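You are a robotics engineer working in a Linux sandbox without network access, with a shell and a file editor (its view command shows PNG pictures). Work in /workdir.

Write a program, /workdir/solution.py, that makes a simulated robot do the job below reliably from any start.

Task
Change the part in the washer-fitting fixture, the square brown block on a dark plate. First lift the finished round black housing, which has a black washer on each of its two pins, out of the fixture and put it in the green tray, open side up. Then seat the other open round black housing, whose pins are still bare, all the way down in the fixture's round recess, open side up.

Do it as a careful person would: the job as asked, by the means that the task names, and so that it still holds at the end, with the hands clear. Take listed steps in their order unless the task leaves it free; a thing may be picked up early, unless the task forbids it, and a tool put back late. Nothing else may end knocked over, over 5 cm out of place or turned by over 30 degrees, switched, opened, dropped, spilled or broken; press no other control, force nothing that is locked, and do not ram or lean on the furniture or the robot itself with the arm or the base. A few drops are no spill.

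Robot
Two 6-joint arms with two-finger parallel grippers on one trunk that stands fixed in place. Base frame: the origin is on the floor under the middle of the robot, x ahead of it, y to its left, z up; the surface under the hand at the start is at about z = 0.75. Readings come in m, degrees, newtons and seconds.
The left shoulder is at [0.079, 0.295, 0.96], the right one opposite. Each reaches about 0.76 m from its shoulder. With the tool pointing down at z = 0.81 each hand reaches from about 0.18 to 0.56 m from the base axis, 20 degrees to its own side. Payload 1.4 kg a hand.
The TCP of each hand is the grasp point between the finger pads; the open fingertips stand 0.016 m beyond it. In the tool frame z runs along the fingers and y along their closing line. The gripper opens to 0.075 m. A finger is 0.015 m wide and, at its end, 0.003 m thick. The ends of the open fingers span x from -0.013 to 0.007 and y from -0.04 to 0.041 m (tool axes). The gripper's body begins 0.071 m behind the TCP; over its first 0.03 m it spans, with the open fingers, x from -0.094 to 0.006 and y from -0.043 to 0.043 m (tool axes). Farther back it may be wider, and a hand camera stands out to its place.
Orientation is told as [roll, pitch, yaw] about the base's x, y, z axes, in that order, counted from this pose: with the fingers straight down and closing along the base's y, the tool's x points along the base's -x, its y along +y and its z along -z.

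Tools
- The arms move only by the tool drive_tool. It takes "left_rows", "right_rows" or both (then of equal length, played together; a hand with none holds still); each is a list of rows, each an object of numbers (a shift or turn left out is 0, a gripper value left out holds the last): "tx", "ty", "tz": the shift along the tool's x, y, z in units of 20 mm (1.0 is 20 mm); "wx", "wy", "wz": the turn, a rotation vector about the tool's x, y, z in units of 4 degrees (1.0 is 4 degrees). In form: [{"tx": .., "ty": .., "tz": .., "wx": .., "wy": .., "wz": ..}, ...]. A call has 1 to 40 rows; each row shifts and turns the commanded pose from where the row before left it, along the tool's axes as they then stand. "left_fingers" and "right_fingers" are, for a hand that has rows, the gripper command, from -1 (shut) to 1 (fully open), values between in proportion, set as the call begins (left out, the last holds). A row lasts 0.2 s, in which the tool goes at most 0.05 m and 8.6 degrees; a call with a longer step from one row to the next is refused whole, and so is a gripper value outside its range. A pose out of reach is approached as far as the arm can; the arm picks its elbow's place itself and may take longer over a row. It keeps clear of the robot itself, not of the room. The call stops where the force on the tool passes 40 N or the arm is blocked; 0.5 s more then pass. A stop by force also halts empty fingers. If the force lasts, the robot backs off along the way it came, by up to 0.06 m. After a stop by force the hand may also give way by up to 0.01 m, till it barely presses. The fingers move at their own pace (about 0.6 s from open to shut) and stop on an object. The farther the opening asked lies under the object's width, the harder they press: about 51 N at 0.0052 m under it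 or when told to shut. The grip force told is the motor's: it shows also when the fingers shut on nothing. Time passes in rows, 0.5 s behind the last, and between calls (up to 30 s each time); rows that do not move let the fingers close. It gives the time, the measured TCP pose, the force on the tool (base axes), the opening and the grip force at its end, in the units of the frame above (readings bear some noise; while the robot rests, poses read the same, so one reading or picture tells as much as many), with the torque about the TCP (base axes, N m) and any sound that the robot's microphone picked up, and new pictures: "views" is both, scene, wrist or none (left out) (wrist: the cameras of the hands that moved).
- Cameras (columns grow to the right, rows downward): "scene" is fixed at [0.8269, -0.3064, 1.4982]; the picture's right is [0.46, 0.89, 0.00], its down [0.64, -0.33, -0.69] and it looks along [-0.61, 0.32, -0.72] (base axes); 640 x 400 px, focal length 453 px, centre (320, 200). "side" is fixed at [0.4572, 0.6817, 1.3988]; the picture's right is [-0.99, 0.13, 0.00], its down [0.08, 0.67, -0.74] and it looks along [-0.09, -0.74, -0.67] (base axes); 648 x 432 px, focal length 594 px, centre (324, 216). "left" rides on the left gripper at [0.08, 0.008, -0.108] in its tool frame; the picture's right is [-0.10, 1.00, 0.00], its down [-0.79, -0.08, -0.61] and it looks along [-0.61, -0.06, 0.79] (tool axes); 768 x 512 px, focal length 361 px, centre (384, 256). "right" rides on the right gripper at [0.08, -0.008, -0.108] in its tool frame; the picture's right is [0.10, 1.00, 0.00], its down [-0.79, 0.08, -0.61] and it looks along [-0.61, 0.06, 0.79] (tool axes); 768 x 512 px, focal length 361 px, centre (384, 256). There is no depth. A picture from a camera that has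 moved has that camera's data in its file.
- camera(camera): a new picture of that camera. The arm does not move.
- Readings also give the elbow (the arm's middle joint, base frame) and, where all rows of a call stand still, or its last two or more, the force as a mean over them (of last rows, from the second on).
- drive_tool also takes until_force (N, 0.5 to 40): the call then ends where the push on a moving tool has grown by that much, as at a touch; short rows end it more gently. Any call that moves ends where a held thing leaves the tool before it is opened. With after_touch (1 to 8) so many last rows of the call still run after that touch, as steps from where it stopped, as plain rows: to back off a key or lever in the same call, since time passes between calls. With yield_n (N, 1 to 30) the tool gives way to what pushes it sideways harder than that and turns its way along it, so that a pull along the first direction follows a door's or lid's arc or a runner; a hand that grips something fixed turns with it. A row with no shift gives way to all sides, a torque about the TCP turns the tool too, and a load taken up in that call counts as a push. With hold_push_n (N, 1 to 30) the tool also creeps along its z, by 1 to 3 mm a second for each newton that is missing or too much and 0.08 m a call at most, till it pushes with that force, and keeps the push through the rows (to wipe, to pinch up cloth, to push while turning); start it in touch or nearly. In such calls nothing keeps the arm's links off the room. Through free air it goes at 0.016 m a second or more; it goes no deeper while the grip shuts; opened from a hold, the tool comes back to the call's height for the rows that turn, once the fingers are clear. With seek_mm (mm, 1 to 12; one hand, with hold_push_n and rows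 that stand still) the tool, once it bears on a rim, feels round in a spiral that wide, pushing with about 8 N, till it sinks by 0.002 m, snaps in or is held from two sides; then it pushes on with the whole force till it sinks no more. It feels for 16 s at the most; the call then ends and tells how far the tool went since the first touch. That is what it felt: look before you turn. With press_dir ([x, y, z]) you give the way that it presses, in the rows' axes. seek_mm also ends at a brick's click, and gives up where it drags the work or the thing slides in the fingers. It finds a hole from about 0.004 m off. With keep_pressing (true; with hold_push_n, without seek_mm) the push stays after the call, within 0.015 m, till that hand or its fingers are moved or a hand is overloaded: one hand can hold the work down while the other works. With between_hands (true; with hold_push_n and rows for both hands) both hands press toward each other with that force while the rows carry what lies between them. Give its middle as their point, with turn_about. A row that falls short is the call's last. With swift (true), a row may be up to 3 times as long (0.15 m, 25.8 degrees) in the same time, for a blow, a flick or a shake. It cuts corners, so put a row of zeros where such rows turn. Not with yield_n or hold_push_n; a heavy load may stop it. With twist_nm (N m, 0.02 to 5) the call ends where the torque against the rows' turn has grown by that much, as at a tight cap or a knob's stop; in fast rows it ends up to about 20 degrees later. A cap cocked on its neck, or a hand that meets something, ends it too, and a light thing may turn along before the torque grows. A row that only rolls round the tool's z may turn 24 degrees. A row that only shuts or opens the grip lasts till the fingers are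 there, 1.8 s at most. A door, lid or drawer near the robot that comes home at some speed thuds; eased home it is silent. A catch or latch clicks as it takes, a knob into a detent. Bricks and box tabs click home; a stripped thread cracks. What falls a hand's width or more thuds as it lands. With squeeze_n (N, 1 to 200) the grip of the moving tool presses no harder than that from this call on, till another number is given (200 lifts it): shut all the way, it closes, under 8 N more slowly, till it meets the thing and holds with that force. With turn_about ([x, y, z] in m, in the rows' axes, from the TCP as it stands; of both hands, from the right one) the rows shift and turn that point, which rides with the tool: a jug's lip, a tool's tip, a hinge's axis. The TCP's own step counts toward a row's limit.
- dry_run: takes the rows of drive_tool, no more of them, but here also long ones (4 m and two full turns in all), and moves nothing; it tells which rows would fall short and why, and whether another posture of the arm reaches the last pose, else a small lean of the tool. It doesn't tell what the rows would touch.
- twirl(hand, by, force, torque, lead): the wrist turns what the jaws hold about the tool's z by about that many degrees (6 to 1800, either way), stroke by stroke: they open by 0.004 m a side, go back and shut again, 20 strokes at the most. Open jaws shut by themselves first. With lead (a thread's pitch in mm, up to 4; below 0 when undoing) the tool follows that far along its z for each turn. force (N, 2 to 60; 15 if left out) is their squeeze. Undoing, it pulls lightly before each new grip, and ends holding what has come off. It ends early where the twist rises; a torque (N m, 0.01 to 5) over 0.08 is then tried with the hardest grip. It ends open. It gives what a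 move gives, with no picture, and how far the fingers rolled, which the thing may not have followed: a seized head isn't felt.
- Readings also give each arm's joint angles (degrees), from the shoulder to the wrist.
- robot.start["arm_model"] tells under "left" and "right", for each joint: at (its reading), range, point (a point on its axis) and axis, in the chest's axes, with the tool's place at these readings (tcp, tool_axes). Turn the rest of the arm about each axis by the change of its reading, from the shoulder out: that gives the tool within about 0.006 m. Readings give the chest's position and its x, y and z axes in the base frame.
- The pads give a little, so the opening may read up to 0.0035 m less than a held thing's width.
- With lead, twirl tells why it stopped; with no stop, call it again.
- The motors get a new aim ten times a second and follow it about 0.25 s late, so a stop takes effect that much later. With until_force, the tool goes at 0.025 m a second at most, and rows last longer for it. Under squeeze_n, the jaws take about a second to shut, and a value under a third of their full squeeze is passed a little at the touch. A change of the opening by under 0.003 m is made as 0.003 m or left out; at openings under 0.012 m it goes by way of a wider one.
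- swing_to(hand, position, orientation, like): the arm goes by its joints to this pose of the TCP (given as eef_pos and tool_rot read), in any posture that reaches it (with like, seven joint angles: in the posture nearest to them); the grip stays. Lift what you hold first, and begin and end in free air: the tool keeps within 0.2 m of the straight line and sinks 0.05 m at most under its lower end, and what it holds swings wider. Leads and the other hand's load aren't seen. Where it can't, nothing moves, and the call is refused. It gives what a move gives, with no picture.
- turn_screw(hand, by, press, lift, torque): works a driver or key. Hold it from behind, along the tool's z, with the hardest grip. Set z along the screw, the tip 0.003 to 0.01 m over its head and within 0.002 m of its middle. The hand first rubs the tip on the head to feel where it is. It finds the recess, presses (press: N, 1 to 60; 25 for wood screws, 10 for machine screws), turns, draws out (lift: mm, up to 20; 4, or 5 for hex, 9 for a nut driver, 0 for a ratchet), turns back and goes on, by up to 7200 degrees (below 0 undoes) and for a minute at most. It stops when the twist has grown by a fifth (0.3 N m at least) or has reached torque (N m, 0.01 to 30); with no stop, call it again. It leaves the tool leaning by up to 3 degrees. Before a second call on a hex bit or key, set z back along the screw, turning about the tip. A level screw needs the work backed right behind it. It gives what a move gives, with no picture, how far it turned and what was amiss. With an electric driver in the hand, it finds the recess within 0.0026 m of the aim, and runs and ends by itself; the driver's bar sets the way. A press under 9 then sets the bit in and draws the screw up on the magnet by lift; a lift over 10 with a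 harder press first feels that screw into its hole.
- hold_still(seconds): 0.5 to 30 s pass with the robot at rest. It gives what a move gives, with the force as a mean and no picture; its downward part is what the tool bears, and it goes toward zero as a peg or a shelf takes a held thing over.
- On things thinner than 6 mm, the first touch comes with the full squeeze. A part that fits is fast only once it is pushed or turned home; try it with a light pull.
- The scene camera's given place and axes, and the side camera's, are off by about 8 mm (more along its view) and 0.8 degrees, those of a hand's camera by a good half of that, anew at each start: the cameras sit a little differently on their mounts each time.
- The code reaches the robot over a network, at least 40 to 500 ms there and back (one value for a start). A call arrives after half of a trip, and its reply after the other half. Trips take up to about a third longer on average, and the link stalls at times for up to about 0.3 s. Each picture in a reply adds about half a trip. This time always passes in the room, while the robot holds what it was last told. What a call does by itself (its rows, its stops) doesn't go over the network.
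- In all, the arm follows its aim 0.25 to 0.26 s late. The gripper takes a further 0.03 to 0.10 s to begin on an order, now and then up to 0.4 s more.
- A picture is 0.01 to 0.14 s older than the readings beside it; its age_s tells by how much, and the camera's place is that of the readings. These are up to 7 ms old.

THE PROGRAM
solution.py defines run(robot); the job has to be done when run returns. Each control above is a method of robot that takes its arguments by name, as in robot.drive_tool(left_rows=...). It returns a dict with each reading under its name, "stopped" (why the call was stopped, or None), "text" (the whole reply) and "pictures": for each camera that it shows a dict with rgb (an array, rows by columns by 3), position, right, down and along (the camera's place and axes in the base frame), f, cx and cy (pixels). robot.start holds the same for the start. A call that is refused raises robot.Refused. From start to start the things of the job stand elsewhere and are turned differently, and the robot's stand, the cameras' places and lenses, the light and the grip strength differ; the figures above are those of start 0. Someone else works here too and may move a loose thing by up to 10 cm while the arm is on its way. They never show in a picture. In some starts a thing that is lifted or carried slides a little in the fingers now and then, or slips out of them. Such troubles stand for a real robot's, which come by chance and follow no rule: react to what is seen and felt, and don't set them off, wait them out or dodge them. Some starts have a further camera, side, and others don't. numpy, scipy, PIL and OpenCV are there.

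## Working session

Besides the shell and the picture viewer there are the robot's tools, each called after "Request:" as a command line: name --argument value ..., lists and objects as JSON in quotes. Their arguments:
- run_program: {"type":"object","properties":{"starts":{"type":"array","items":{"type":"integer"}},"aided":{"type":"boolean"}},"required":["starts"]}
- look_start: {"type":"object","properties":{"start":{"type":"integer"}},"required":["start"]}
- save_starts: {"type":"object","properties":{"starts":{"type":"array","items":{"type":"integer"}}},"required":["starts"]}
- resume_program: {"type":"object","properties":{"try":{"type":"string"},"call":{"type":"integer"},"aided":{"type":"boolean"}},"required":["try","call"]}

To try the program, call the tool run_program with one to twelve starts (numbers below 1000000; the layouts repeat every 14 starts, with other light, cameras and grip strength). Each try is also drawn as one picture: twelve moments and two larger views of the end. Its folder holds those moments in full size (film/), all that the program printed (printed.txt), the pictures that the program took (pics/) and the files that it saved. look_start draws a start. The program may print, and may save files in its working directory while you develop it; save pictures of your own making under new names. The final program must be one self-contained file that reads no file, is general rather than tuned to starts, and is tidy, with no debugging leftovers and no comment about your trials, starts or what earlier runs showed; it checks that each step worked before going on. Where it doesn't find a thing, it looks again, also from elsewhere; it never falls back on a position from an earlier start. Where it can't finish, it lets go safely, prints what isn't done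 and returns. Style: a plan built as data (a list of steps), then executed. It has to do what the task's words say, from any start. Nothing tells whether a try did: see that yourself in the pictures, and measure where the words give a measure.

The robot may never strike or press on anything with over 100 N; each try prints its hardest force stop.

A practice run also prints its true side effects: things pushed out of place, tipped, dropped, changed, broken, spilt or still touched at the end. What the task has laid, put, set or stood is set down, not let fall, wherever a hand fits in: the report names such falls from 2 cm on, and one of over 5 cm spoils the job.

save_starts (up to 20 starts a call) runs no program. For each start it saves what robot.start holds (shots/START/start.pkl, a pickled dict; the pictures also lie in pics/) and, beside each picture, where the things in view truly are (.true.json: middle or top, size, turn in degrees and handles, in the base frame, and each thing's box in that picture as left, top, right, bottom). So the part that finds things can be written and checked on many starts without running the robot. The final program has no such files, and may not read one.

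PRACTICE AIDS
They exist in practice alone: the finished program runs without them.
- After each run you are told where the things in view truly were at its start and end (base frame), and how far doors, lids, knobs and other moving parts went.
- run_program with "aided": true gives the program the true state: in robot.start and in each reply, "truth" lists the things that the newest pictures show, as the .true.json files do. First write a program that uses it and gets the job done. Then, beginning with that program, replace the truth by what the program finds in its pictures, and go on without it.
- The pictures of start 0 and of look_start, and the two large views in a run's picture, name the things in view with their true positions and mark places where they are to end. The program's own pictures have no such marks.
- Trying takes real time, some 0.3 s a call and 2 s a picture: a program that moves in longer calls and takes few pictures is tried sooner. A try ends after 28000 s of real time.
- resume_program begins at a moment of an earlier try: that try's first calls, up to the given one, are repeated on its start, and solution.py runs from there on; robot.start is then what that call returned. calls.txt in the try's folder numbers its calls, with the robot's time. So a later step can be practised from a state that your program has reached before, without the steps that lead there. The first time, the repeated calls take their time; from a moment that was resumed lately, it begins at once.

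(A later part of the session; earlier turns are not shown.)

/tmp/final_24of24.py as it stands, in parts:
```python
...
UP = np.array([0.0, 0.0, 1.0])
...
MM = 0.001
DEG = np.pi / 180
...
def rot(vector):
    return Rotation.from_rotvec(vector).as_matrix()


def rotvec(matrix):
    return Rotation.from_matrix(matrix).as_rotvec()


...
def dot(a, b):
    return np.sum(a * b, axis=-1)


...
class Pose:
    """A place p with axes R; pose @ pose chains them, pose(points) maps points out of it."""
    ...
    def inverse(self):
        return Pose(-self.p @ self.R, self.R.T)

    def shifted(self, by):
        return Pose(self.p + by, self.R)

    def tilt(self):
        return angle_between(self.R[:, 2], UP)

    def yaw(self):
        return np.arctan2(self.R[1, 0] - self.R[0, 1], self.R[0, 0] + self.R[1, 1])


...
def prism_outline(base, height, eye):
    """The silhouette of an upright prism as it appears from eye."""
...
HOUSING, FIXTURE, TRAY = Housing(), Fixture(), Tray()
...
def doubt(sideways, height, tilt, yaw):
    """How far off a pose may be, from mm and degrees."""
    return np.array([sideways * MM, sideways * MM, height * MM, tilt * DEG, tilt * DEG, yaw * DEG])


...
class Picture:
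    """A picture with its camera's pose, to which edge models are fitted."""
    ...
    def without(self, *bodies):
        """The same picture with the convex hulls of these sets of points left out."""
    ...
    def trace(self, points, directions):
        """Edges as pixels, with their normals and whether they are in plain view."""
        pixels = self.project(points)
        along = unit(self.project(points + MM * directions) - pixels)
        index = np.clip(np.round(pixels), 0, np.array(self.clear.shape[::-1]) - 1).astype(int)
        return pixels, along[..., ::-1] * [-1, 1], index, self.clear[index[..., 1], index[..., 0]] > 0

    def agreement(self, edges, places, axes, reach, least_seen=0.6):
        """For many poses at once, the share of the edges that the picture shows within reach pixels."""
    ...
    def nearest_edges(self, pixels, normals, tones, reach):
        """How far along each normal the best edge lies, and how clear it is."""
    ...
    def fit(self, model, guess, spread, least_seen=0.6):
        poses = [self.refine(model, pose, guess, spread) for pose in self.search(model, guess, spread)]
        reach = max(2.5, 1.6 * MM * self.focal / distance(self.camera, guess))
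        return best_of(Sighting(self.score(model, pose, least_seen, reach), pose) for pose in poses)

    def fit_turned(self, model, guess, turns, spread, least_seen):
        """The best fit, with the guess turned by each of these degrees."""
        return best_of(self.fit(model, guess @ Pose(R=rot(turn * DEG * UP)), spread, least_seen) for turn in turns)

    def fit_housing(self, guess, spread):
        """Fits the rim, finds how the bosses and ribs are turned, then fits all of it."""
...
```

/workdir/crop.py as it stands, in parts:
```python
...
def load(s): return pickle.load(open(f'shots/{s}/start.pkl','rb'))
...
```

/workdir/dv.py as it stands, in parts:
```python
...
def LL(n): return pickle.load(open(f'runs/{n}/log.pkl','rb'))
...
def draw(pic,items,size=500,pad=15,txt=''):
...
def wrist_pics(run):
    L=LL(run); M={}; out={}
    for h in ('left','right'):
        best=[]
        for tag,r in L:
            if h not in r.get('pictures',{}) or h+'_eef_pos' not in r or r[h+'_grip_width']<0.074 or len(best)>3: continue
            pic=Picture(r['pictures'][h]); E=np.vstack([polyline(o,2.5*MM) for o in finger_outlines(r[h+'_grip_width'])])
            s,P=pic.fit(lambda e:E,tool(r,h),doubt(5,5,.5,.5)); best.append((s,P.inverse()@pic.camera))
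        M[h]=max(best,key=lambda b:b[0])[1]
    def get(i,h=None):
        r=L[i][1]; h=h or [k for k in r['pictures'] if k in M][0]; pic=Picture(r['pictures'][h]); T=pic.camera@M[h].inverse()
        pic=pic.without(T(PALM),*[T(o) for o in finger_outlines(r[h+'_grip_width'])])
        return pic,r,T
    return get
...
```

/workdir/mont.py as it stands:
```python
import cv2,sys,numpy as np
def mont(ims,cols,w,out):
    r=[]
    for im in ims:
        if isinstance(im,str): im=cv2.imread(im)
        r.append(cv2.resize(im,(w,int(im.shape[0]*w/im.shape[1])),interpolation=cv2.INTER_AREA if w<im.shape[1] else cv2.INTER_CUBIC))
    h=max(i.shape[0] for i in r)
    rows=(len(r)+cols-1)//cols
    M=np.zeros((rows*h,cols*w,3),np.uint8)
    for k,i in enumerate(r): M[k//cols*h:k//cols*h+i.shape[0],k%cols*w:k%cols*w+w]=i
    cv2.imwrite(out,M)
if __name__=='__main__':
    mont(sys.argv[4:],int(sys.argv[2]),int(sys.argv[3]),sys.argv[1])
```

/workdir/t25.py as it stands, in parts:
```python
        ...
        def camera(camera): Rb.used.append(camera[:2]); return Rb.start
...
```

```bash
cd /workdir && cat > t27.py <<'E'
from dv import *
from PIL import Image
a='021_start1023'; L=LL(a); N=pickle.load(open(f'runs/{a}/notes.pkl','rb')); W=wrist_pics(a)
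def notes(i): return {n[5]:n for n in N if n[0]=='fit' and n[4]==i}
def other(pic,k):
    j=json.load(open(f'runs/019_start1023/pics/{k}_right.json')); j['rgb']=np.array(Image.open(f'runs/019_start1023/pics/{k}_right.png').convert('RGB'))
    p=Picture(j); p.clear=pic.clear; return p
ims=[]
pic,r,T=W(6,'right'); F=notes(6); g=pic.camera@Pose(*F['guess'][2:4]); got=pic.camera@Pose(*F['g'][2:4])
ims.append(draw(pic,[(TRAY.edges,got)],520,txt='replay 6'))
for p,name in ((pic,'replay'),(other(pic,'007'),'orig')):
    s,q=p.fit_turned(TRAY.edges,g,range(0,360,90),doubt(20,12,4,5),0.2); print(name,'%.2f'%s,q.p/MM,rotvec(q.R@rot(-q.yaw()*UP))/DEG)
pic,r,T=W(21,'right'); F=notes(21); g=pic.camera@Pose(*F['guess'][2:4]); h=Pose(*F['h'][2:4])
pic=pic.without((pic.camera@h)(HOUSING.hull)); o=other(pic,'026'); rng=np.random.default_rng(1); R=[]
for k in range(14):
    gg=Pose(g.p+rng.normal(size=3)*[2,2,1]*MM,rot(rng.normal(size=3)*0.4*DEG)@g.R)
    s,q=o.fit(TRAY.edges,gg,doubt(12,2.5,.7,3.6),0.2); print('%.2f'%s,(q.p-g.p)/MM,'%.1f'%((q.yaw()-g.yaw())/DEG)); R.append((s,q))
R.sort(key=lambda r:r[0])
ims+= [draw(o,[(TRAY.edges,q)],520,txt='orig 26 %.2f'%s) for s,q in (R[0],R[-1])]
mont(ims,3,520,'v/a.png')
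E
python3 t27.py
```

```text
replay 0.73 [ 484.1 -178.2  747.8] [ 1.  -3.1 -0. ]
orig 0.72 [ 484.6 -178.4  747.1] [ 1.2 -2.9 -0. ]
0.58 [  8.2 -11.3   2.7] -1.1
0.54 [17.8  8.8  3.4] -1.1
0.54 [17.8  8.8  3.5] -1.1
0.59 [  8.3 -11.1   2.8] -1.0
0.55 [  8.5 -10.3   2.4] -1.4
0.54 [14.1  1.1  3.4] -1.2
0.55 [ 8.8 -9.6  2.5] -1.6
0.54 [17.8  8.7  3.5] -1.1
0.58 [  8.2 -11.1   2.7] -1.1
0.55 [ 8.8 -9.7  2.4] -1.6
0.56 [  8.4 -10.5   2.3] -1.3
0.58 [  8.4 -10.8   2.7] -1.0
0.54 [ 8.8 -9.5  2.4] -1.5
0.55 [ 8.9 -9.6  2.6] -1.6
```

View /workdir/v/a.png

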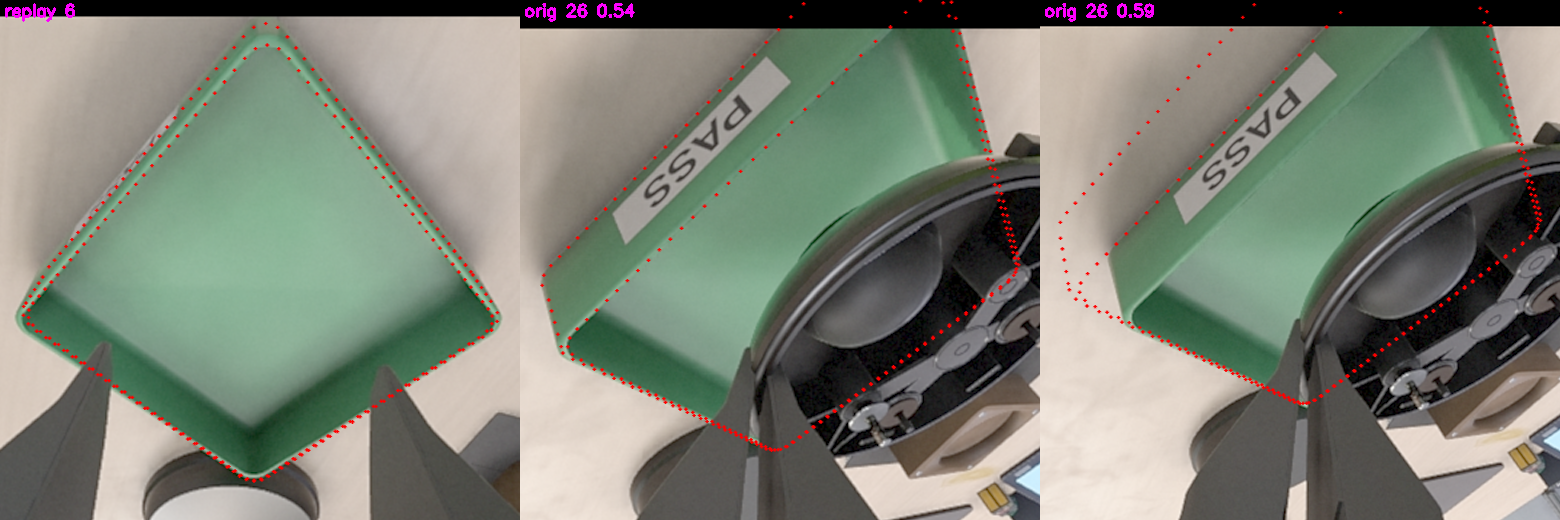

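```bash
cd /workdir && cat > t28.py <<'E'
from dv import *
import glob
from multiprocessing import Pool
def far_only(margin):
    def edges(eye):
        r=TRAY.rim; out=dot(np.cross(r[:,3:6],UP),eye-r[:,:3])
        return np.vstack([prism_outline(TRAY.base,33*MM,eye),r[out<margin]])
    return edges
V={'old':(TRAY.edges,.7),'far':(far_only(0),.7),'far,t1.5':(far_only(0),1.5)}
def one(d):
    a=d.split('/')[1]; L=LL(a); N=pickle.load(open(f'runs/{a}/notes.pkl','rb')); W=wrist_pics(a)
    n=[n for n in N if n[0]=='fit' and n[5]=='g' and L[n[4]][1][n[1]+'_grip_width']<0.01][0]
    F={m[5]:m for m in N if m[0]=='fit' and m[4]==n[4]}
    pic,r,T=W(n[4],n[1]); pic=pic.without((pic.camera@Pose(*F['h'][2:4]))(HOUSING.hull)); t=pic.camera@Pose(*n[2:4])
    rng=np.random.default_rng(n[4]+len(a)); out={k:[] for k in V}
    for k in range(8):
        g=Pose(t.p+rng.normal(size=3)*[13,13,2.5]*MM,rot(rng.normal(size=3)*[1.3,1.3,2]*DEG)@t.R)
        for key,(m,tl) in V.items():
            s,q=pic.fit(m,g,doubt(12,2.5,tl,3.6),0.2); out[key].append((s,np.hypot(*(q.p-t.p)[:2])/MM))
    return out
with Pool(2) as p: R=p.map(one,sorted(glob.glob('runs/01[12678]*')+glob.glob('runs/021*')))
for k in V:
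    A=np.array([x for r in R for x in r[k]]); bad=A[:,1]>9
    print(k,len(A),'wrong',bad.sum(),'wrong accepted',(bad&(A[:,0]>.43)).sum(),'max wrong score %.2f'%A[bad,0].max(initial=0),'right rejected',(~bad&(A[:,0]<=.43)).sum(),'right score pct',np.percentile(A[~bad,0],[1,5,50])*100,'err',np.percentile(A[~bad,1],[50,95]))
E
time python3 t28.py
```

```text
old 376 wrong 0 wrong accepted 0 max wrong score 0.00 right rejected 1 right score pct [62.1 67.2 77.6] err [0.4 2.4]
far 376 wrong 24 wrong accepted 21 max wrong score 0.77 right rejected 317 right score pct [ 0.   0.  12.5] err [0.5 2.9]
far,t1.5 376 wrong 21 wrong accepted 17 max wrong score 0.77 right rejected 315 right score pct [ 0.  0. 11.] err [0.5 2.5]
real	4m6.706s
user	7m31.502s
sys	0m29.922s
```

```bash
cd /workdir && cat > t29.py <<'E'
from dv import *
import glob
from multiprocessing import Pool
def one(d):
    a=d.split('/')[1]; L=LL(a); N=pickle.load(open(f'runs/{a}/notes.pkl','rb')); W=wrist_pics(a)
    n=[n for n in N if n[0]=='fit' and n[5]=='g' and L[n[4]][1][n[1]+'_grip_width']<0.01][0]
    F={m[5]:m for m in N if m[0]=='fit' and m[4]==n[4]}
    pic,r,T=W(n[4],n[1]); pic=pic.without((pic.camera@Pose(*F['h'][2:4]))(HOUSING.hull)); t=pic.camera@Pose(*n[2:4])
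    eye=pic.eye(t); E=TRAY.edges(eye); out=dot(np.cross(E[:,3:6],UP),eye-E[:,:3])>0; res=[]
    for name,m in (('base',(E[:,6]==1)&(E[:,2]<4*MM)),('top',(E[:,6]==1)&(E[:,2]>36*MM)),('nearrim',(E[:,6]==0)&out),('farrim',(E[:,6]==0)&~out)):
        e=E[m]; px,nm,_,seen=pic.trace(t(e[:,:3]),e[:,3:6]@t.R.T); g,tr=pic.nearest_edges(px,nm,e[:,6].astype(int),8); ok=seen&(tr>0)
        res.append('%s n%2d hit%.2f gap%4.1f tr%.2f'%(name,seen.sum(),pic.agreement(e,t.p[None],t.R[None],3,0.01)[0],np.median(g[ok]) if ok.any() else 99,tr[seen].mean()))
    return a[4:].ljust(10)+' | '.join(res)
with Pool(2) as p: print('\n'.join(p.map(one,sorted(glob.glob('runs/018*')+glob.glob('runs/021*')))))
E
python3 t29.py
```

```text
start210  base n12 hit0.00 gap-6.2 tr0.04 | top n27 hit0.99 gap-0.2 tr1.00 | nearrim n15 hit0.99 gap 0.0 tr1.00 | farrim n28 hit0.92 gap 0.2 tr1.00
start300  base n12 hit0.03 gap-0.2 tr0.41 | top n20 hit0.98 gap-0.4 tr1.00 | nearrim n15 hit0.99 gap 0.2 tr1.00 | farrim n21 hit0.90 gap 0.2 tr1.00
start301  base n14 hit0.00 gap-0.1 tr0.50 | top n29 hit0.99 gap 0.0 tr1.00 | nearrim n17 hit0.99 gap 0.0 tr1.00 | farrim n28 hit0.92 gap 0.0 tr1.00
start302  base n15 hit0.00 gap99.0 tr0.00 | top n18 hit0.92 gap-0.6 tr1.00 | nearrim n17 hit0.98 gap 0.0 tr1.00 | farrim n19 hit0.88 gap 0.2 tr0.99
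start303  base n18 hit0.06 gap 0.0 tr0.72 | top n25 hit0.93 gap-0.2 tr1.00 | nearrim n22 hit0.95 gap 0.1 tr0.97 | farrim n25 hit0.95 gap 0.2 tr1.00
start304  base n13 hit0.00 gap-0.2 tr0.53 | top n27 hit0.93 gap 0.0 tr1.00 | nearrim n17 hit0.99 gap 0.0 tr0.99 | farrim n27 hit0.94 gap 0.2 tr1.00
start305  base n17 hit0.00 gap-0.5 tr0.04 | top n29 hit0.87 gap 0.0 tr1.00 | nearrim n20 hit0.99 gap 0.0 tr1.00 | farrim n30 hit0.95 gap 0.1 tr0.97
start306  base n12 hit0.00 gap 0.0 tr0.40 | top n26 hit0.97 gap-0.2 tr1.00 | nearrim n15 hit1.00 gap 0.0 tr1.00 | farrim n25 hit0.94 gap 0.5 tr1.00
start307  base n12 hit0.00 gap-5.0 tr0.04 | top n24 hit0.99 gap 0.0 tr1.00 | nearrim n15 hit0.99 gap 0.0 tr0.99 | farrim n24 hit0.94 gap 0.0 tr1.00
start308  base n13 hit0.00 gap-5.5 tr0.04 | top n25 hit0.98 gap-0.2 tr1.00 | nearrim n16 hit0.98 gap 0.0 tr0.98 | farrim n24 hit0.95 gap 0.2 tr1.00
start309  base n19 hit0.05 gap-0.2 tr0.77 | top n22 hit0.94 gap-0.5 tr1.00 | nearrim n23 hit0.81 gap-0.2 tr0.87 | farrim n20 hit0.96 gap 0.2 tr1.00
start310  base n13 hit0.00 gap-0.2 tr0.42 | top n25 hit0.97 gap 0.2 tr1.00 | nearrim n17 hit0.98 gap 0.0 tr1.00 | farrim n25 hit0.93 gap-0.2 tr1.00
start1023 base n24 hit0.95 gap 0.0 tr0.78 | top n24 hit0.91 gap-0.8 tr1.00 | nearrim n27 hit0.55 gap-0.1 tr0.60 | farrim n23 hit0.97 gap 0.8 tr1.00
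```

```bash
cd /workdir && cmp solution.py /tmp/final_24of24.py && echo identical
```

```text
identical
```

Request:
run_program --starts '[700001,700002,700010,420000,420001,420005,420006,420009,420010,420012]'

```text
start 700001: the program ran to its end; ended at 269 s after 158 calls; force stops 0; side effects: none; picture: runs/022_start700001/film.png
truly, at the start (base frame, m): fully fitted round housing middle [0.57, 0.069, 0.8], turned -90.0 degrees; pass tray top [0.462, -0.191, 0.754], turned -25.0 degrees; empty round housing middle [0.426, 0.338, 0.775], turned -73.0 degrees; brown nest top [0.57, 0.07, 0.775], turned -90.0 degrees; pass tray middle [0.462, -0.191, 0.77], turned -25.0 degrees; rubber washer middle [0.591, 0.099, 0.81], turned -90.0 degrees; rubber washer middle [0.591, 0.049, 0.81], turned -90.0 degrees; brown nest fixture middle [0.573, 0.066, 0.769], turned -90.0 degrees; housing cover middle [0.645, -0.14, 0.765], turned -90.0 degrees; tablet button middle [0.68, 0.342, 0.761], slid to -0.0 (shut 0.0, open 0.001); tablet middle [0.646, 0.446, 0.799], turned -9.0 degrees
truly, at the end (base frame, m): fully fitted round housing middle [0.463, -0.189, 0.779], turned -32.0 degrees; pass tray top [0.462, -0.191, 0.754], turned -25.0 degrees; empty round housing middle [0.569, 0.069, 0.8], turned -101.0 degrees; brown nest top [0.57, 0.07, 0.775], turned -90.0 degrees; rubber washer middle [0.449, -0.156, 0.789], turned -32.0 degrees; pass tray middle [0.462, -0.191, 0.77], turned -25.0 degrees; rubber washer middle [0.492, -0.182, 0.789], turned -32.0 degrees; tablet middle [0.646, 0.446, 0.799], turned -9.0 degrees
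truly, parts that move: tablet button slides from 0 (shut) to 1 (open) mm: -0 at the start, -0 to -0 on the way, -0 at the end; console power switch turns from 0 (shut) to 50 (open) degrees: 50 at the start, 50 to 50 on the way, 50 at the end; reset button slides from 0 (shut) to 3 (open) mm: -0 at the start, -0 to -0 on the way, -0 at the end; clear button slides from 0 (shut) to 3 (open) mm: -0 at the start, -0 to -0 on the way, -0 at the end; green button slides from 0 (shut) to 3 (open) mm: -0 at the start, -0 to -0 on the way, -0 at the end; black box lid turns from 0 (shut) to 170 (open) degrees: -0 at the start, -0 to -0 on the way, -0 at the end
Trying to seat the bare housing in the fixture: the bare housing is no longer where it was.
The part is changed.

start 700002: the program ran to its end; ended at 241 s after 132 calls; force stops 0; side effects: none; picture: runs/022_start700002/film.png
truly, at the start (base frame, m): fully fitted round housing middle [0.52, -0.031, 0.8], turned -90.0 degrees; pass tray top [0.395, -0.389, 0.754], turned 96.0 degrees; empty round housing middle [0.317, 0.182, 0.775], turned -90.0 degrees; brown nest top [0.52, -0.03, 0.775], turned -90.0 degrees; rubber washer middle [0.541, -0.051, 0.81], turned -90.0 degrees; pass tray middle [0.395, -0.389, 0.77], turned 96.0 degrees; brown nest fixture middle [0.523, -0.034, 0.769], turned -90.0 degrees; rubber washer middle [0.541, -0.001, 0.81], turned -90.0 degrees; housing cover middle [0.595, -0.24, 0.765], turned -90.0 degrees
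truly, at the end (base frame, m): fully fitted round housing middle [0.396, -0.391, 0.779], turned -78.0 degrees; pass tray top [0.395, -0.389, 0.754], turned 96.0 degrees; empty round housing middle [0.521, -0.03, 0.8], turned 161.0 degrees; brown nest top [0.52, -0.03, 0.775], turned -90.0 degrees; rubber washer middle [0.41, -0.358, 0.789], turned -78.0 degrees; rubber washer middle [0.421, -0.407, 0.789], turned -78.0 degrees; pass tray middle [0.395, -0.389, 0.77], turned 96.0 degrees; tablet middle [0.596, 0.346, 0.799], turned -9.0 degrees; housing cover middle [0.595, -0.24, 0.765], turned -90.0 degrees; tablet button middle [0.63, 0.242, 0.761], slid to -0.0 (shut 0.0, open 0.001); black box lid middle [0.66, 0.434, 0.806], turned to -0.0 degrees (shut 0.0, open 170.0); black accessory box middle [0.66, 0.433, 0.777], turned -99.0 degrees; brown nest fixture middle [0.523, -0.033, 0.769], turned -90.0 degrees
truly, parts that move: tablet button slides from 0 (shut) to 1 (open) mm: -0 at the start, -0 to -0 on the way, -0 at the end; black box lid turns from 0 (shut) to 170 (open) degrees: -0 at the start, -0 to -0 on the way, -0 at the end; console power switch turns from 0 (shut) to 50 (open) degrees: 50 at the start, 50 to 50 on the way, 50 at the end; inspect button slides from 0 (shut) to 3 (open) mm: -0 at the start, -0 to -0 on the way, -0 at the end; reset button slides from 0 (shut) to 3 (open) mm: -0 at the start, -0 to -0 on the way, -0 at the end; clear button slides from 0 (shut) to 3 (open) mm: -0 at the start, -0 to -0 on the way, -0 at the end; green button slides from 0 (shut) to 3 (open) mm: -0 at the start, -0 to -0 on the way, -0 at the end
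Trying to put the finished housing in the green tray: the right arm stopped short (stopped in row 8 (right hand): the held thing left the tool; the commanded pose is now the measured one).
Trying to put the finished housing in the green tray: the finished housing has slid to the fingertips.
Trying to seat the bare housing in the fixture: the bare housing has slipped.
Trying to seat the bare housing in the fixture: the left arm stopped short (stopped in row 1 (left hand): the held thing left the tool; the commanded pose is now the measured one).
The part is changed.

start 700010: the program ran to its end; ended at 160 s after 75 calls; force stops 0; side effects: none; picture: runs/022_start700010/film.png
truly, at the start (base frame, m): fully fitted round housing middle [0.47, 0.069, 0.8], turned -90.0 degrees; pass tray top [0.351, -0.271, 0.754], turned 144.0 degrees; empty round housing middle [0.345, 0.288, 0.775], turned 140.0 degrees; brown nest top [0.47, 0.07, 0.775], turned -90.0 degrees; rubber washer middle [0.491, 0.099, 0.81], turned -90.0 degrees; pass tray middle [0.351, -0.271, 0.77], turned 144.0 degrees; rubber washer middle [0.491, 0.049, 0.81], turned -90.0 degrees; brown nest fixture middle [0.473, 0.066, 0.769], turned -90.0 degrees; housing cover middle [0.545, -0.14, 0.765], turned -90.0 degrees; tablet button middle [0.58, 0.342, 0.761], slid to -0.0 (shut 0.0, open 0.001); tablet middle [0.546, 0.446, 0.799], turned -9.0 degrees; green push-button switch middle [0.651, 0.376, 0.767], turned -23.0 degrees; green button middle [0.67, 0.42, 0.766], slid to -0.0 (shut 0.0, open 0.003)
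truly, at the end (base frame, m): fully fitted round housing middle [0.351, -0.271, 0.779], turned -28.0 degrees; pass tray top [0.351, -0.271, 0.754], turned 144.0 degrees; empty round housing middle [0.47, 0.071, 0.8], turned 163.0 degrees; brown nest top [0.47, 0.07, 0.775], turned -90.0 degrees; rubber washer middle [0.334, -0.239, 0.789], turned -28.0 degrees; rubber washer middle [0.379, -0.262, 0.789], turned -28.0 degrees; pass tray middle [0.351, -0.271, 0.77], turned 144.0 degrees; tablet middle [0.546, 0.446, 0.799], turned -9.0 degrees; tablet button middle [0.58, 0.342, 0.761], slid to -0.0 (shut 0.0, open 0.001); housing cover middle [0.545, -0.14, 0.765], turned -90.0 degrees; brown nest fixture middle [0.473, 0.067, 0.769], turned -90.0 degrees; black box lid middle [0.61, 0.534, 0.806], turned to -0.0 degrees (shut 0.0, open 170.0); green push-button switch middle [0.651, 0.376, 0.767], turned -23.0 degrees; reject tray middle [0.56, -0.595, 0.77], turned -90.0 degrees; black accessory box middle [0.61, 0.533, 0.777], turned -99.0 degrees
truly, parts that move: tablet button slides from 0 (shut) to 1 (open) mm: -0 at the start, -0 to -0 on the way, -0 at the end; green button slides from 0 (shut) to 3 (open) mm: -0 at the start, -0 to -0 on the way, -0 at the end; black box lid turns from 0 (shut) to 170 (open) degrees: -0 at the start, -0 to -0 on the way, -0 at the end; console power switch turns from 0 (shut) to 50 (open) degrees: 50 at the start, 50 to 50 on the way, 50 at the end; inspect button slides from 0 (shut) to 3 (open) mm: -0 at the start, -0 to -0 on the way, -0 at the end
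The part is changed.

start 420000: the program ran to its end; ended at 124 s after 67 calls; force stops 0; side effects: none; picture: runs/022_start420000/film.png
truly, at the start (base frame, m): fully fitted round housing middle [0.52, 0.069, 0.8], turned -90.0 degrees; pass tray top [0.347, -0.189, 0.754], turned 41.0 degrees; empty round housing middle [0.329, 0.255, 0.775], turned 21.0 degrees; brown nest top [0.52, 0.07, 0.775], turned -90.0 degrees; pass tray middle [0.347, -0.189, 0.77], turned 41.0 degrees; rubber washer middle [0.541, 0.099, 0.81], turned -90.0 degrees; rubber washer middle [0.541, 0.049, 0.81], turned -90.0 degrees; brown nest fixture middle [0.523, 0.066, 0.769], turned -90.0 degrees; housing cover middle [0.595, -0.14, 0.765], turned -90.0 degrees; tablet button middle [0.63, 0.342, 0.761], slid to -0.0 (shut 0.0, open 0.001); tablet middle [0.596, 0.446, 0.799], turned -9.0 degrees
truly, at the end (base frame, m): fully fitted round housing middle [0.348, -0.189, 0.779], turned -50.0 degrees; pass tray top [0.347, -0.189, 0.754], turned 40.0 degrees; empty round housing middle [0.522, 0.07, 0.8], turned 34.0 degrees; brown nest top [0.52, 0.07, 0.775], turned -90.0 degrees; rubber washer middle [0.378, -0.192, 0.789], turned -50.0 degrees; rubber washer middle [0.345, -0.153, 0.789], turned -50.0 degrees; pass tray middle [0.347, -0.189, 0.77], turned 40.0 degrees; tablet middle [0.596, 0.446, 0.799], turned -9.0 degrees; housing cover middle [0.595, -0.14, 0.765], turned -90.0 degrees; tablet button middle [0.63, 0.342, 0.761], slid to -0.0 (shut 0.0, open 0.001); brown nest fixture middle [0.523, 0.066, 0.769], turned -90.0 degrees
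truly, parts that move: tablet button slides from 0 (shut) to 1 (open) mm: -0 at the start, -0 to -0 on the way, -0 at the end; console power switch turns from 0 (shut) to 50 (open) degrees: 50 at the start, 50 to 50 on the way, 50 at the end; black box lid turns from 0 (shut) to 170 (open) degrees: -0 at the start, -0 to -0 on the way, -0 at the end
The part is changed.

start 420001: the program ran to its end; ended at 316 s after 230 calls; force stops 0; side effects: none; picture: runs/022_start420001/film.png
truly, at the start (base frame, m): fully fitted round housing middle [0.57, 0.069, 0.8], turned -90.0 degrees; pass tray top [0.462, -0.191, 0.754], turned -25.0 degrees; empty round housing middle [0.426, 0.338, 0.775], turned -73.0 degrees; brown nest top [0.57, 0.07, 0.775], turned -90.0 degrees; rubber washer middle [0.591, 0.099, 0.81], turned -90.0 degrees; pass tray middle [0.462, -0.191, 0.77], turned -25.0 degrees; rubber washer middle [0.591, 0.049, 0.81], turned -90.0 degrees; brown nest fixture middle [0.573, 0.066, 0.769], turned -90.0 degrees; tablet middle [0.646, 0.446, 0.799], turned -9.0 degrees; tablet button middle [0.68, 0.342, 0.761], slid to -0.0 (shut 0.0, open 0.001)
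truly, at the end (base frame, m): fully fitted round housing middle [0.46, -0.19, 0.779], turned -30.0 degrees; pass tray top [0.462, -0.191, 0.754], turned -25.0 degrees; empty round housing middle [0.571, 0.069, 0.8], turned -104.0 degrees; brown nest top [0.57, 0.07, 0.775], turned -90.0 degrees; rubber washer middle [0.445, -0.157, 0.789], turned -30.0 degrees; pass tray middle [0.462, -0.191, 0.77], turned -25.0 degrees; rubber washer middle [0.489, -0.182, 0.789], turned -30.0 degrees; tablet middle [0.646, 0.446, 0.799], turned -9.0 degrees
truly, parts that move: tablet button slides from 0 (shut) to 1 (open) mm: -0 at the start, -0 to -0 on the way, -0 at the end; inspect button slides from 0 (shut) to 3 (open) mm: -0 at the start, -0 to -0 on the way, -0 at the end; reset button slides from 0 (shut) to 3 (open) mm: -0 at the start, -0 to -0 on the way, -0 at the end; clear button slides from 0 (shut) to 3 (open) mm: -0 at the start, -0 to -0 on the way, -0 at the end; green button slides from 0 (shut) to 3 (open) mm: -0 at the start, -0 to -0 on the way, -0 at the end; black box lid turns from 0 (shut) to 170 (open) degrees: -0 at the start, -0 to -0 on the way, -0 at the end; console power switch turns from 0 (shut) to 50 (open) degrees: 50 at the start, 50 to 50 on the way, 50 at the end
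Trying to seat the bare housing in the fixture: the bare housing is no longer where it was.
The part is changed.

start 420005: the program ran to its end; ended at 141 s after 86 calls; force stops 0; side effects: none; picture: runs/022_start420005/film.png
truly, at the start (base frame, m): fully fitted round housing middle [0.52, -0.031, 0.8], turned -90.0 degrees; pass tray top [0.332, -0.168, 0.754], turned 10.0 degrees; empty round housing middle [0.341, 0.212, 0.775], turned 52.0 degrees; brown nest top [0.52, -0.03, 0.775], turned -90.0 degrees; pass tray middle [0.332, -0.168, 0.77], turned 10.0 degrees; rubber washer middle [0.541, -0.051, 0.81], turned -90.0 degrees; rubber washer middle [0.541, -0.001, 0.81], turned -90.0 degrees; brown nest fixture middle [0.523, -0.034, 0.769], turned -90.0 degrees; housing cover middle [0.595, -0.24, 0.765], turned -90.0 degrees; tablet middle [0.596, 0.346, 0.799], turned -9.0 degrees; tablet button middle [0.63, 0.242, 0.761], slid to -0.0 (shut 0.0, open 0.001)
truly, at the end (base frame, m): fully fitted round housing middle [0.331, -0.167, 0.779], turned 3.0 degrees; pass tray top [0.332, -0.168, 0.754], turned 10.0 degrees; empty round housing middle [0.521, -0.031, 0.8], turned 153.0 degrees; brown nest top [0.521, -0.03, 0.775], turned -90.0 degrees; rubber washer middle [0.301, -0.148, 0.789], turned 3.0 degrees; rubber washer middle [0.351, -0.145, 0.789], turned 3.0 degrees; pass tray middle [0.332, -0.168, 0.77], turned 10.0 degrees; tablet middle [0.596, 0.346, 0.799], turned -9.0 degrees; housing cover middle [0.595, -0.24, 0.765], turned -90.0 degrees; black box lid middle [0.66, 0.434, 0.806], turned to -0.0 degrees (shut 0.0, open 170.0); brown nest fixture middle [0.523, -0.033, 0.769], turned -90.0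 degrees; black accessory box middle [0.66, 0.433, 0.777], turned -99.0 degrees
truly, parts that move: tablet button slides from 0 (shut) to 1 (open) mm: -0 at the start, -0 to -0 on the way, -0 at the end; black box lid turns from 0 (shut) to 170 (open) degrees: -0 at the start, -0 to -0 on the way, -0 at the end; console power switch turns from 0 (shut) to 50 (open) degrees: 50 at the start, 50 to 50 on the way, 50 at the end; inspect button slides from 0 (shut) to 3 (open) mm: -0 at the start, -0 to -0 on the way, -0 at the end; green button slides from 0 (shut) to 3 (open) mm: -0 at the start, -0 to -0 on the way, -0 at the end
Trying to put the finished housing in the green tray: the finished housing has slid to the fingertips.
The part is changed.

start 420006: the program ran to its end; ended at 168 s after 88 calls; force stops 0; side effects: none; picture: runs/022_start420006/film.png
truly, at the start (base frame, m): fully fitted round housing middle [0.52, 0.019, 0.8], turned -90.0 degrees; pass tray top [0.364, -0.289, 0.754], turned -112.0 degrees; empty round housing middle [0.356, 0.314, 0.775], turned 0.0 degrees; brown nest top [0.52, 0.02, 0.775], turned -90.0 degrees; pass tray middle [0.364, -0.289, 0.77], turned -112.0 degrees; rubber washer middle [0.541, 0.049, 0.81], turned -90.0 degrees; rubber washer middle [0.541, -0.001, 0.81], turned -90.0 degrees; brown nest fixture middle [0.523, 0.016, 0.769], turned -90.0 degrees; housing cover middle [0.595, -0.19, 0.765], turned -90.0 degrees; tablet button middle [0.63, 0.292, 0.761], slid to -0.0 (shut 0.0, open 0.001); tablet middle [0.596, 0.396, 0.799], turned -9.0 degrees
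truly, at the end (base frame, m): fully fitted round housing middle [0.365, -0.288, 0.779], turned -25.0 degrees; pass tray top [0.364, -0.289, 0.754], turned -112.0 degrees; empty round housing middle [0.52, 0.02, 0.8], turned -94.0 degrees; brown nest top [0.52, 0.02, 0.775], turned -90.0 degrees; rubber washer middle [0.347, -0.256, 0.789], turned -25.0 degrees; rubber washer middle [0.393, -0.278, 0.789], turned -25.0 degrees; pass tray middle [0.364, -0.289, 0.77], turned -112.0 degrees; tablet middle [0.596, 0.396, 0.799], turned -9.0 degrees; housing cover middle [0.595, -0.19, 0.765], turned -90.0 degrees; tablet button middle [0.63, 0.292, 0.761], slid to -0.0 (shut 0.0, open 0.001); black accessory box middle [0.66, 0.483, 0.777], turned -99.0 degrees; brown nest fixture middle [0.522, 0.016, 0.769], turned -90.0 degrees
truly, parts that move: tablet button slides from 0 (shut) to 1 (open) mm: -0 at the start, -0 to -0 on the way, -0 at the end; black box lid turns from 0 (shut) to 170 (open) degrees: -0 at the start, -0 to -0 on the way, -0 at the end; inspect button slides from 0 (shut) to 3 (open) mm: -0 at the start, -0 to -0 on the way, -0 at the end; console power switch turns from 0 (shut) to 50 (open) degrees: 50 at the start, 50 to 50 on the way, 50 at the end; green button slides from 0 (shut) to 3 (open) mm: -0 at the start, -0 to -0 on the way, -0 at the end
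Trying to seat the bare housing in the fixture: the bare housing is no longer where it was.
Trying to seat the bare housing in the fixture: the bare housing has slid to the fingertips.
The part is changed.

start 420009: the program ran to its end; ended at 152 s after 68 calls; force stops 0; side effects: none; picture: runs/022_start420009/film.png
truly, at the start (base frame, m): fully fitted round housing middle [0.57, 0.019, 0.8], turned -90.0 degrees; pass tray top [0.418, -0.224, 0.754], turned 155.0 degrees; empty round housing middle [0.437, 0.261, 0.775], turned -120.0 degrees; brown nest top [0.57, 0.02, 0.775], turned -90.0 degrees; pass tray middle [0.418, -0.224, 0.77], turned 155.0 degrees; rubber washer middle [0.591, 0.049, 0.81], turned -90.0 degrees; rubber washer middle [0.591, -0.001, 0.81], turned -90.0 degrees; brown nest fixture middle [0.573, 0.016, 0.769], turned -90.0 degrees; housing cover middle [0.645, -0.19, 0.765], turned -90.0 degrees; tablet middle [0.646, 0.396, 0.799], turned -9.0 degrees; tablet button middle [0.68, 0.292, 0.761], slid to -0.0 (shut 0.0, open 0.001)
truly, at the end (base frame, m): fully fitted round housing middle [0.418, -0.224, 0.779], turned -32.0 degrees; pass tray top [0.418, -0.224, 0.754], turned 155.0 degrees; empty round housing middle [0.57, 0.018, 0.8], turned -175.0 degrees; brown nest top [0.57, 0.02, 0.775], turned -90.0 degrees; rubber washer middle [0.404, -0.19, 0.789], turned -32.0 degrees; rubber washer middle [0.447, -0.217, 0.789], turned -32.0 degrees; pass tray middle [0.418, -0.224, 0.77], turned 155.0 degrees; tablet middle [0.646, 0.396, 0.799], turned -9.0 degrees; housing cover middle [0.645, -0.19, 0.765], turned -90.0 degrees; tablet button middle [0.68, 0.292, 0.761], slid to -0.0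 (shut 0.0, open 0.001)
truly, parts that move: tablet button slides from 0 (shut) to 1 (open) mm: -0 at the start, -0 to -0 on the way, -0 at the end; console power switch turns from 0 (shut) to 50 (open) degrees: 50 at the start, 50 to 50 on the way, 50 at the end; inspect button slides from 0 (shut) to 3 (open) mm: -0 at the start, -0 to -0 on the way, -0 at the end; green button slides from 0 (shut) to 3 (open) mm: -0 at the start, -0 to -0 on the way, -0 at the end; black box lid turns from 0 (shut) to 170 (open) degrees: -0 at the start, -0 to -0 on the way, -0 at the end
The part is changed.

start 420010: the program ran to its end; ended at 117 s after 65 calls; force stops 0; side effects: none; picture: runs/022_start420010/film.png
truly, at the start (base frame, m): fully fitted round housing middle [0.47, 0.069, 0.8], turned -90.0 degrees; pass tray top [0.351, -0.271, 0.754], turned 144.0 degrees; empty round housing middle [0.345, 0.288, 0.775], turned 140.0 degrees; brown nest top [0.47, 0.07, 0.775], turned -90.0 degrees; rubber washer middle [0.491, 0.099, 0.81], turned -90.0 degrees; rubber washer middle [0.491, 0.049, 0.81], turned -90.0 degrees; pass tray middle [0.351, -0.271, 0.77], turned 144.0 degrees; brown nest fixture middle [0.473, 0.066, 0.769], turned -90.0 degrees; housing cover middle [0.545, -0.14, 0.765], turned -90.0 degrees; tablet button middle [0.58, 0.342, 0.761], slid to -0.0 (shut 0.0, open 0.001); tablet middle [0.546, 0.446, 0.799], turned -9.0 degrees
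truly, at the end (base frame, m): fully fitted round housing middle [0.351, -0.271, 0.779], turned -31.0 degrees; pass tray top [0.351, -0.271, 0.754], turned 144.0 degrees; empty round housing middle [0.471, 0.069, 0.8], turned 164.0 degrees; brown nest top [0.47, 0.07, 0.775], turned -90.0 degrees; rubber washer middle [0.336, -0.238, 0.789], turned -31.0 degrees; rubber washer middle [0.38, -0.264, 0.789], turned -31.0 degrees; pass tray middle [0.351, -0.271, 0.77], turned 144.0 degrees; tablet middle [0.546, 0.446, 0.799], turned -9.0 degrees; tablet button middle [0.58, 0.342, 0.761], slid to -0.0 (shut 0.0, open 0.001); housing cover middle [0.545, -0.14, 0.765], turned -90.0 degrees; brown nest fixture middle [0.473, 0.066, 0.769], turned -90.0 degrees; black box lid middle [0.61, 0.534, 0.806], turned to -0.0 degrees (shut 0.0, open 170.0); green push-button switch middle [0.651, 0.376, 0.767], turned -23.0 degrees; reject tray middle [0.56, -0.595, 0.77], turned -90.0 degrees; black accessory box middle [0.61, 0.533, 0.777], turned -99.0 degrees
truly, parts that move: tablet button slides from 0 (shut) to 1 (open) mm: -0 at the start, -0 to -0 on the way, -0 at the end; black box lid turns from 0 (shut) to 170 (open) degrees: -0 at the start, -0 to -0 on the way, -0 at the end; green button slides from 0 (shut) to 3 (open) mm: -0 at the start, -0 to -0 on the way, -0 at the end; console power switch turns from 0 (shut) to 50 (open) degrees: 50 at the start, 50 to 50 on the way, 50 at the end
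The part is changed.

start 420012: the program ran to its end; ended at 123 s after 66 calls; force stops 0; side effects: none; picture: runs/022_start420012/film.png
truly, at the start (base frame, m): fully fitted round housing middle [0.52, 0.069, 0.8], turned -90.0 degrees; pass tray top [0.363, -0.175, 0.754], turned 156.0 degrees; empty round housing middle [0.377, 0.255, 0.775], turned 106.0 degrees; brown nest top [0.52, 0.07, 0.775], turned -90.0 degrees; pass tray middle [0.363, -0.175, 0.77], turned 156.0 degrees; rubber washer middle [0.541, 0.099, 0.81], turned -90.0 degrees; rubber washer middle [0.541, 0.049, 0.81], turned -90.0 degrees; brown nest fixture middle [0.523, 0.066, 0.769], turned -90.0 degrees; housing cover middle [0.595, -0.14, 0.765], turned -90.0 degrees; tablet button middle [0.63, 0.342, 0.761], slid to -0.0 (shut 0.0, open 0.001); tablet middle [0.596, 0.446, 0.799], turned -9.0 degrees
truly, at the end (base frame, m): fully fitted round housing middle [0.364, -0.174, 0.779], turned -17.0 degrees; pass tray top [0.363, -0.175, 0.754], turned 156.0 degrees; empty round housing middle [0.52, 0.07, 0.8], turned 168.0 degrees; brown nest top [0.52, 0.07, 0.775], turned -90.0 degrees; rubber washer middle [0.341, -0.146, 0.789], turned -17.0 degrees; rubber washer middle [0.39, -0.16, 0.789], turned -17.0 degrees; pass tray middle [0.363, -0.175, 0.77], turned 156.0 degrees; tablet middle [0.596, 0.446, 0.799], turned -9.0 degrees; tablet button middle [0.63, 0.342, 0.761], slid to -0.0 (shut 0.0, open 0.001); brown nest fixture middle [0.523, 0.066, 0.769], turned -90.0 degrees; housing cover middle [0.595, -0.14, 0.765], turned -90.0 degrees; black box lid middle [0.66, 0.534, 0.806], turned to -0.0 degrees (shut 0.0, open 170.0)
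truly, parts that move: tablet button slides from 0 (shut) to 1 (open) mm: -0 at the start, -0 to -0 on the way, -0 at the end; console power switch turns from 0 (shut) to 50 (open) degrees: 50 at the start, 50 to 50 on the way, 50 at the end; inspect button slides from 0 (shut) to 3 (open) mm: -0 at the start, -0 to -0 on the way, -0 at the end; green button slides from 0 (shut) to 3 (open) mm: -0 at the start, -0 to -0 on the way, -0 at the end; black box lid turns from 0 (shut) to 170 (open) degrees: -0 at the start, -0 to -0 on the way, -0 at the end
The part is changed.
```

```bash
cd /workdir && python3 - <<'E'
import json,glob,numpy as np
for d in ('runs/022_start700001','runs/022_start420001'):
    print(d)
    for f in sorted(glob.glob(d+'/pics/*.json'))[4:]:
        j=json.load(open(f)); n=f.split('/')[-1]
        print(n[:5],*(np.round(np.array(j['position'])*1000).astype(int) if n[4]!='s' else []),end='; ')
    print()
E
```

```text
runs/022_start700001
001_s; 002_s; 003_s; 007_r 345 -235 986; 010_r 412 -62 949; 013_r 404 76 954; 015_r 404 78 924; 018_r 415 83 895; 023_r 415 83 941; 026_r 381 -313 926; 028_r 378 -314 901; 031_r 380 -311 871; 033_r 379 -310 862; 041_r 325 -227 983; 044_r 376 -324 928; 049_r 377 -324 890; 052_r 379 -310 862; 057_r 380 -310 930; 060_r 385 -311 927; 065_r 380 -313 902; 067_r 378 -312 872; 070_r 381 -310 862; 078_r 327 -230 983; 081_r 378 -326 927; 085_r 378 -325 889; 088_r 380 -312 863; 093_r 380 -311 931; 095_r 384 -312 928; 100_r 378 -314 904; 102_r 378 -313 873; 104_r 381 -311 862; 111_r 325 -230 983; 114_r 379 -324 928; 116_r 377 -324 890; 121_r 380 -309 862; 124_r 379 -309 926; 127_r 385 -312 926; 129_r 375 -311 899; 131_r 376 -311 867; 134_r 378 -310 859; 141_r 327 -230 984; 144_l 420 144 972; 147_l 307 321 990; 149_l 286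 305 929; 152_l 292 337 988; 155_l 282 281 988; 157_l 273 220 930; 160_l 274 218 896; 162_l 285 228 868; 166_l 284 229 933; 168_l 443 111 930; 170_l 441 112 905; 175_l 442 113 906; 179_l 442 115 904; 181_l 443 114 890; 188_l 412 161 971; 
runs/022_start420001
001_s; 002_s; 003_s; 007_r 329 -225 988; 010_r 398 -54 947; 012_r 402 75 955; 015_r 404 78 925; 019_r 416 83 894; 024_r 416 82 937; 027_r 401 -328 924; 029_r 396 -323 900; 032_r 398 -319 869; 034_r 396 -319 859; 041_r 323 -229 983; 044_r 397 -334 929; 048_r 398 -333 891; 050_r 398 -319 861; 055_r 398 -319 931; 057_r 403 -323 926; 059_r 396 -323 899; 062_r 399 -323 870; 064_r 397 -321 860; 071_r 325 -230 983; 074_r 396 -334 928; 076_r 397 -334 890; 080_r 398 -320 861; 084_r 397 -320 925; 086_r 400 -322 925; 088_r 395 -323 901; 091_r 396 -321 872; 093_r 395 -320 861; 100_r 325 -231 982; 103_r 392 -335 928; 107_r 396 -334 891; 109_r 397 -320 862; 114_r 396 -321 929; 116_r 400 -324 925; 121_r 394 -323 901; 123_r 394 -322 870; 125_r 394 -320 860; 132_r 325 -231 983; 135_r 390 -331 928; 137_r 391 -334 889; 140_r 393 -319 863; 145_r 393 -320 932; 147_r 396 -323 925; 149_r 391 -321 901; 151_r 390 -320 871; 154_r 392 -319 862; 160_r 325 -230 983; 163_r 388 -333 928; 165_r 389 -332 890; 168_r 390 -318 862; 171_r 389 -317 924; 174_r 392 -320 923; 176_r 387 -321 900; 178_r 387 -318 870; 180_r 387 -316 859; 187_r 324 -230 984; 189_r 381 -330 928; 194_r 385 -330 891; 196_r 386 -316 863; 200_r 387 -313 861; 203_r 385 -312 925; 205_r 389 -319 926; 209_r 383 -317 900; 211_r 384 -315 870; 213_r 383 -313 860; 220_r 322 -230 984; 223_l 400 157 971; 226_l 286 332 990; 228_l 285 308 927; 231_l 292 336 989; 233_l 290 279 988; 236_l 280 221 928; 239_l 279 222 893; 241_l 291 229 867; 244_l 290 230 930; 246_l 441 119 924; 251_l 441 119 904;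 254_l 444 119 905; 256_l 445 118 888; 263_l 409 160 968; 
```

```bash
cd /workdir && cat > t30.py <<'E'
from dv import *
from PIL import Image
a='021_start1023'; L=LL(a); N=pickle.load(open(f'runs/{a}/notes.pkl','rb')); W=wrist_pics(a)
ref,r,T=W(36,'right'); ims=[]
def load(d,k):
    j=json.load(open(f'runs/{d}/pics/{k}_right.json')); j['rgb']=np.array(Image.open(f'runs/{d}/pics/{k}_right.png').convert('RGB'))
    p=Picture(j); p.clear=ref.clear; return p
if __name__=='__main__':
  for d,ks in (('022_start700001','041 078 111 141'),('022_start420001','041 071 100 132 160 187 220')):
    for k in ks.split():
        p=load(d,k); s,h=p.fit_housing(Pose([.47,-.19,.755]),doubt(20,15,10,0)); q=p.without(h(HOUSING.hull))
        out='%s %s h%.2f'%(d[9:],k,s); level=Pose(h.p-4*MM*UP,h.R@rot((-25*DEG-h.yaw())*UP))
        for g,sp in ((Pose(level.p,rot(-25*DEG*UP)),doubt(8,6,3,4)),(level,doubt(8,6,3,4)),(level,doubt(8,1.5,.7,4))):
            s2,t=q.fit(TRAY.edges,g,sp,0.2); off=(t.inverse()@h).shifted(-4*MM*UP)
            out+=' | %.2f %s %.1f'%(s2,off.p/MM,off.tilt()/DEG)
            if k=='041' and sp[2]>.002: ims.append(draw(q,[(TRAY.edges,t)],600,txt='%.2f tilt %.1f'%(s2,off.tilt()/DEG)))
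        print(out)
  mont(ims[2:],2,600,'v/a.png')
E
python3 t30.py
```

```text
700001 041 h0.76 | 0.76 [-2.2 -0.6  0.3] 0.2 | 0.77 [-5.4 -3.   4.7] 4.4 | 0.76 [-2.2 -0.6  0.3] 0.1
700001 078 h0.76 | 0.77 [-4.3 -2.5  3.7] 3.8 | 0.77 [-3.9 -2.2  2.9] 3.3 | 0.76 [-1.5 -0.4  0.3] 0.2
700001 111 h0.75 | 0.76 [-0.3  0.1  0.2] 0.1 | 0.77 [-3.3 -2.1  4. ] 4.1 | 0.76 [-0.3  0.1  0.2] 0.1
700001 141 h0.76 | 0.76 [-1.9  0.6  0.3] 0.1 | 0.78 [-4.7 -1.5  4. ] 4.1 | 0.76 [-2.   0.6  0.3] 0.1
420001 041 h0.77 | 0.76 [-7.  -1.5  2.3] 2.5 | 0.76 [-5.2 -0.1  0.3] 0.2 | 0.75 [-5.2 -0.1  0.3] 0.2
420001 071 h0.76 | 0.78 [-5.8 -2.5  3.2] 3.1 | 0.77 [-5.9 -2.6  3.5] 3.4 | 0.76 [-3.4 -0.8  0.3] 0.3
420001 100 h0.75 | 0.76 [-2.8 -1.3  0.2] 0.3 | 0.77 [-5.3 -3.2  3.3] 3.3 | 0.76 [-2.8 -1.3  0.2] 0.3
420001 132 h0.76 | 0.78 [-5.5 -3.3  3.1] 3.0 | 0.78 [-5.8 -3.5  3.5] 3.4 | 0.76 [-3.2 -1.7  0.2] 0.2
420001 160 h0.76 | 0.78 [-5.3 -4.   3.7] 3.5 | 0.78 [-5.3 -4.   3.8] 3.7 | 0.75 [-2.7 -2.   0.3] 0.2
420001 187 h0.76 | 0.76 [-3.7 -0.8  0.3] 0.2 | 0.78 [-6.6 -2.7  3.9] 3.6 | 0.76 [-3.8 -0.8  0.3] 0.2
420001 220 h0.76 | 0.76 [-3.7 -1.2  0.3] 0.2 | 0.76 [-3.8 -1.3  0.3] 0.2 | 0.76 [-3.8 -1.3  0.3] 0.2
```

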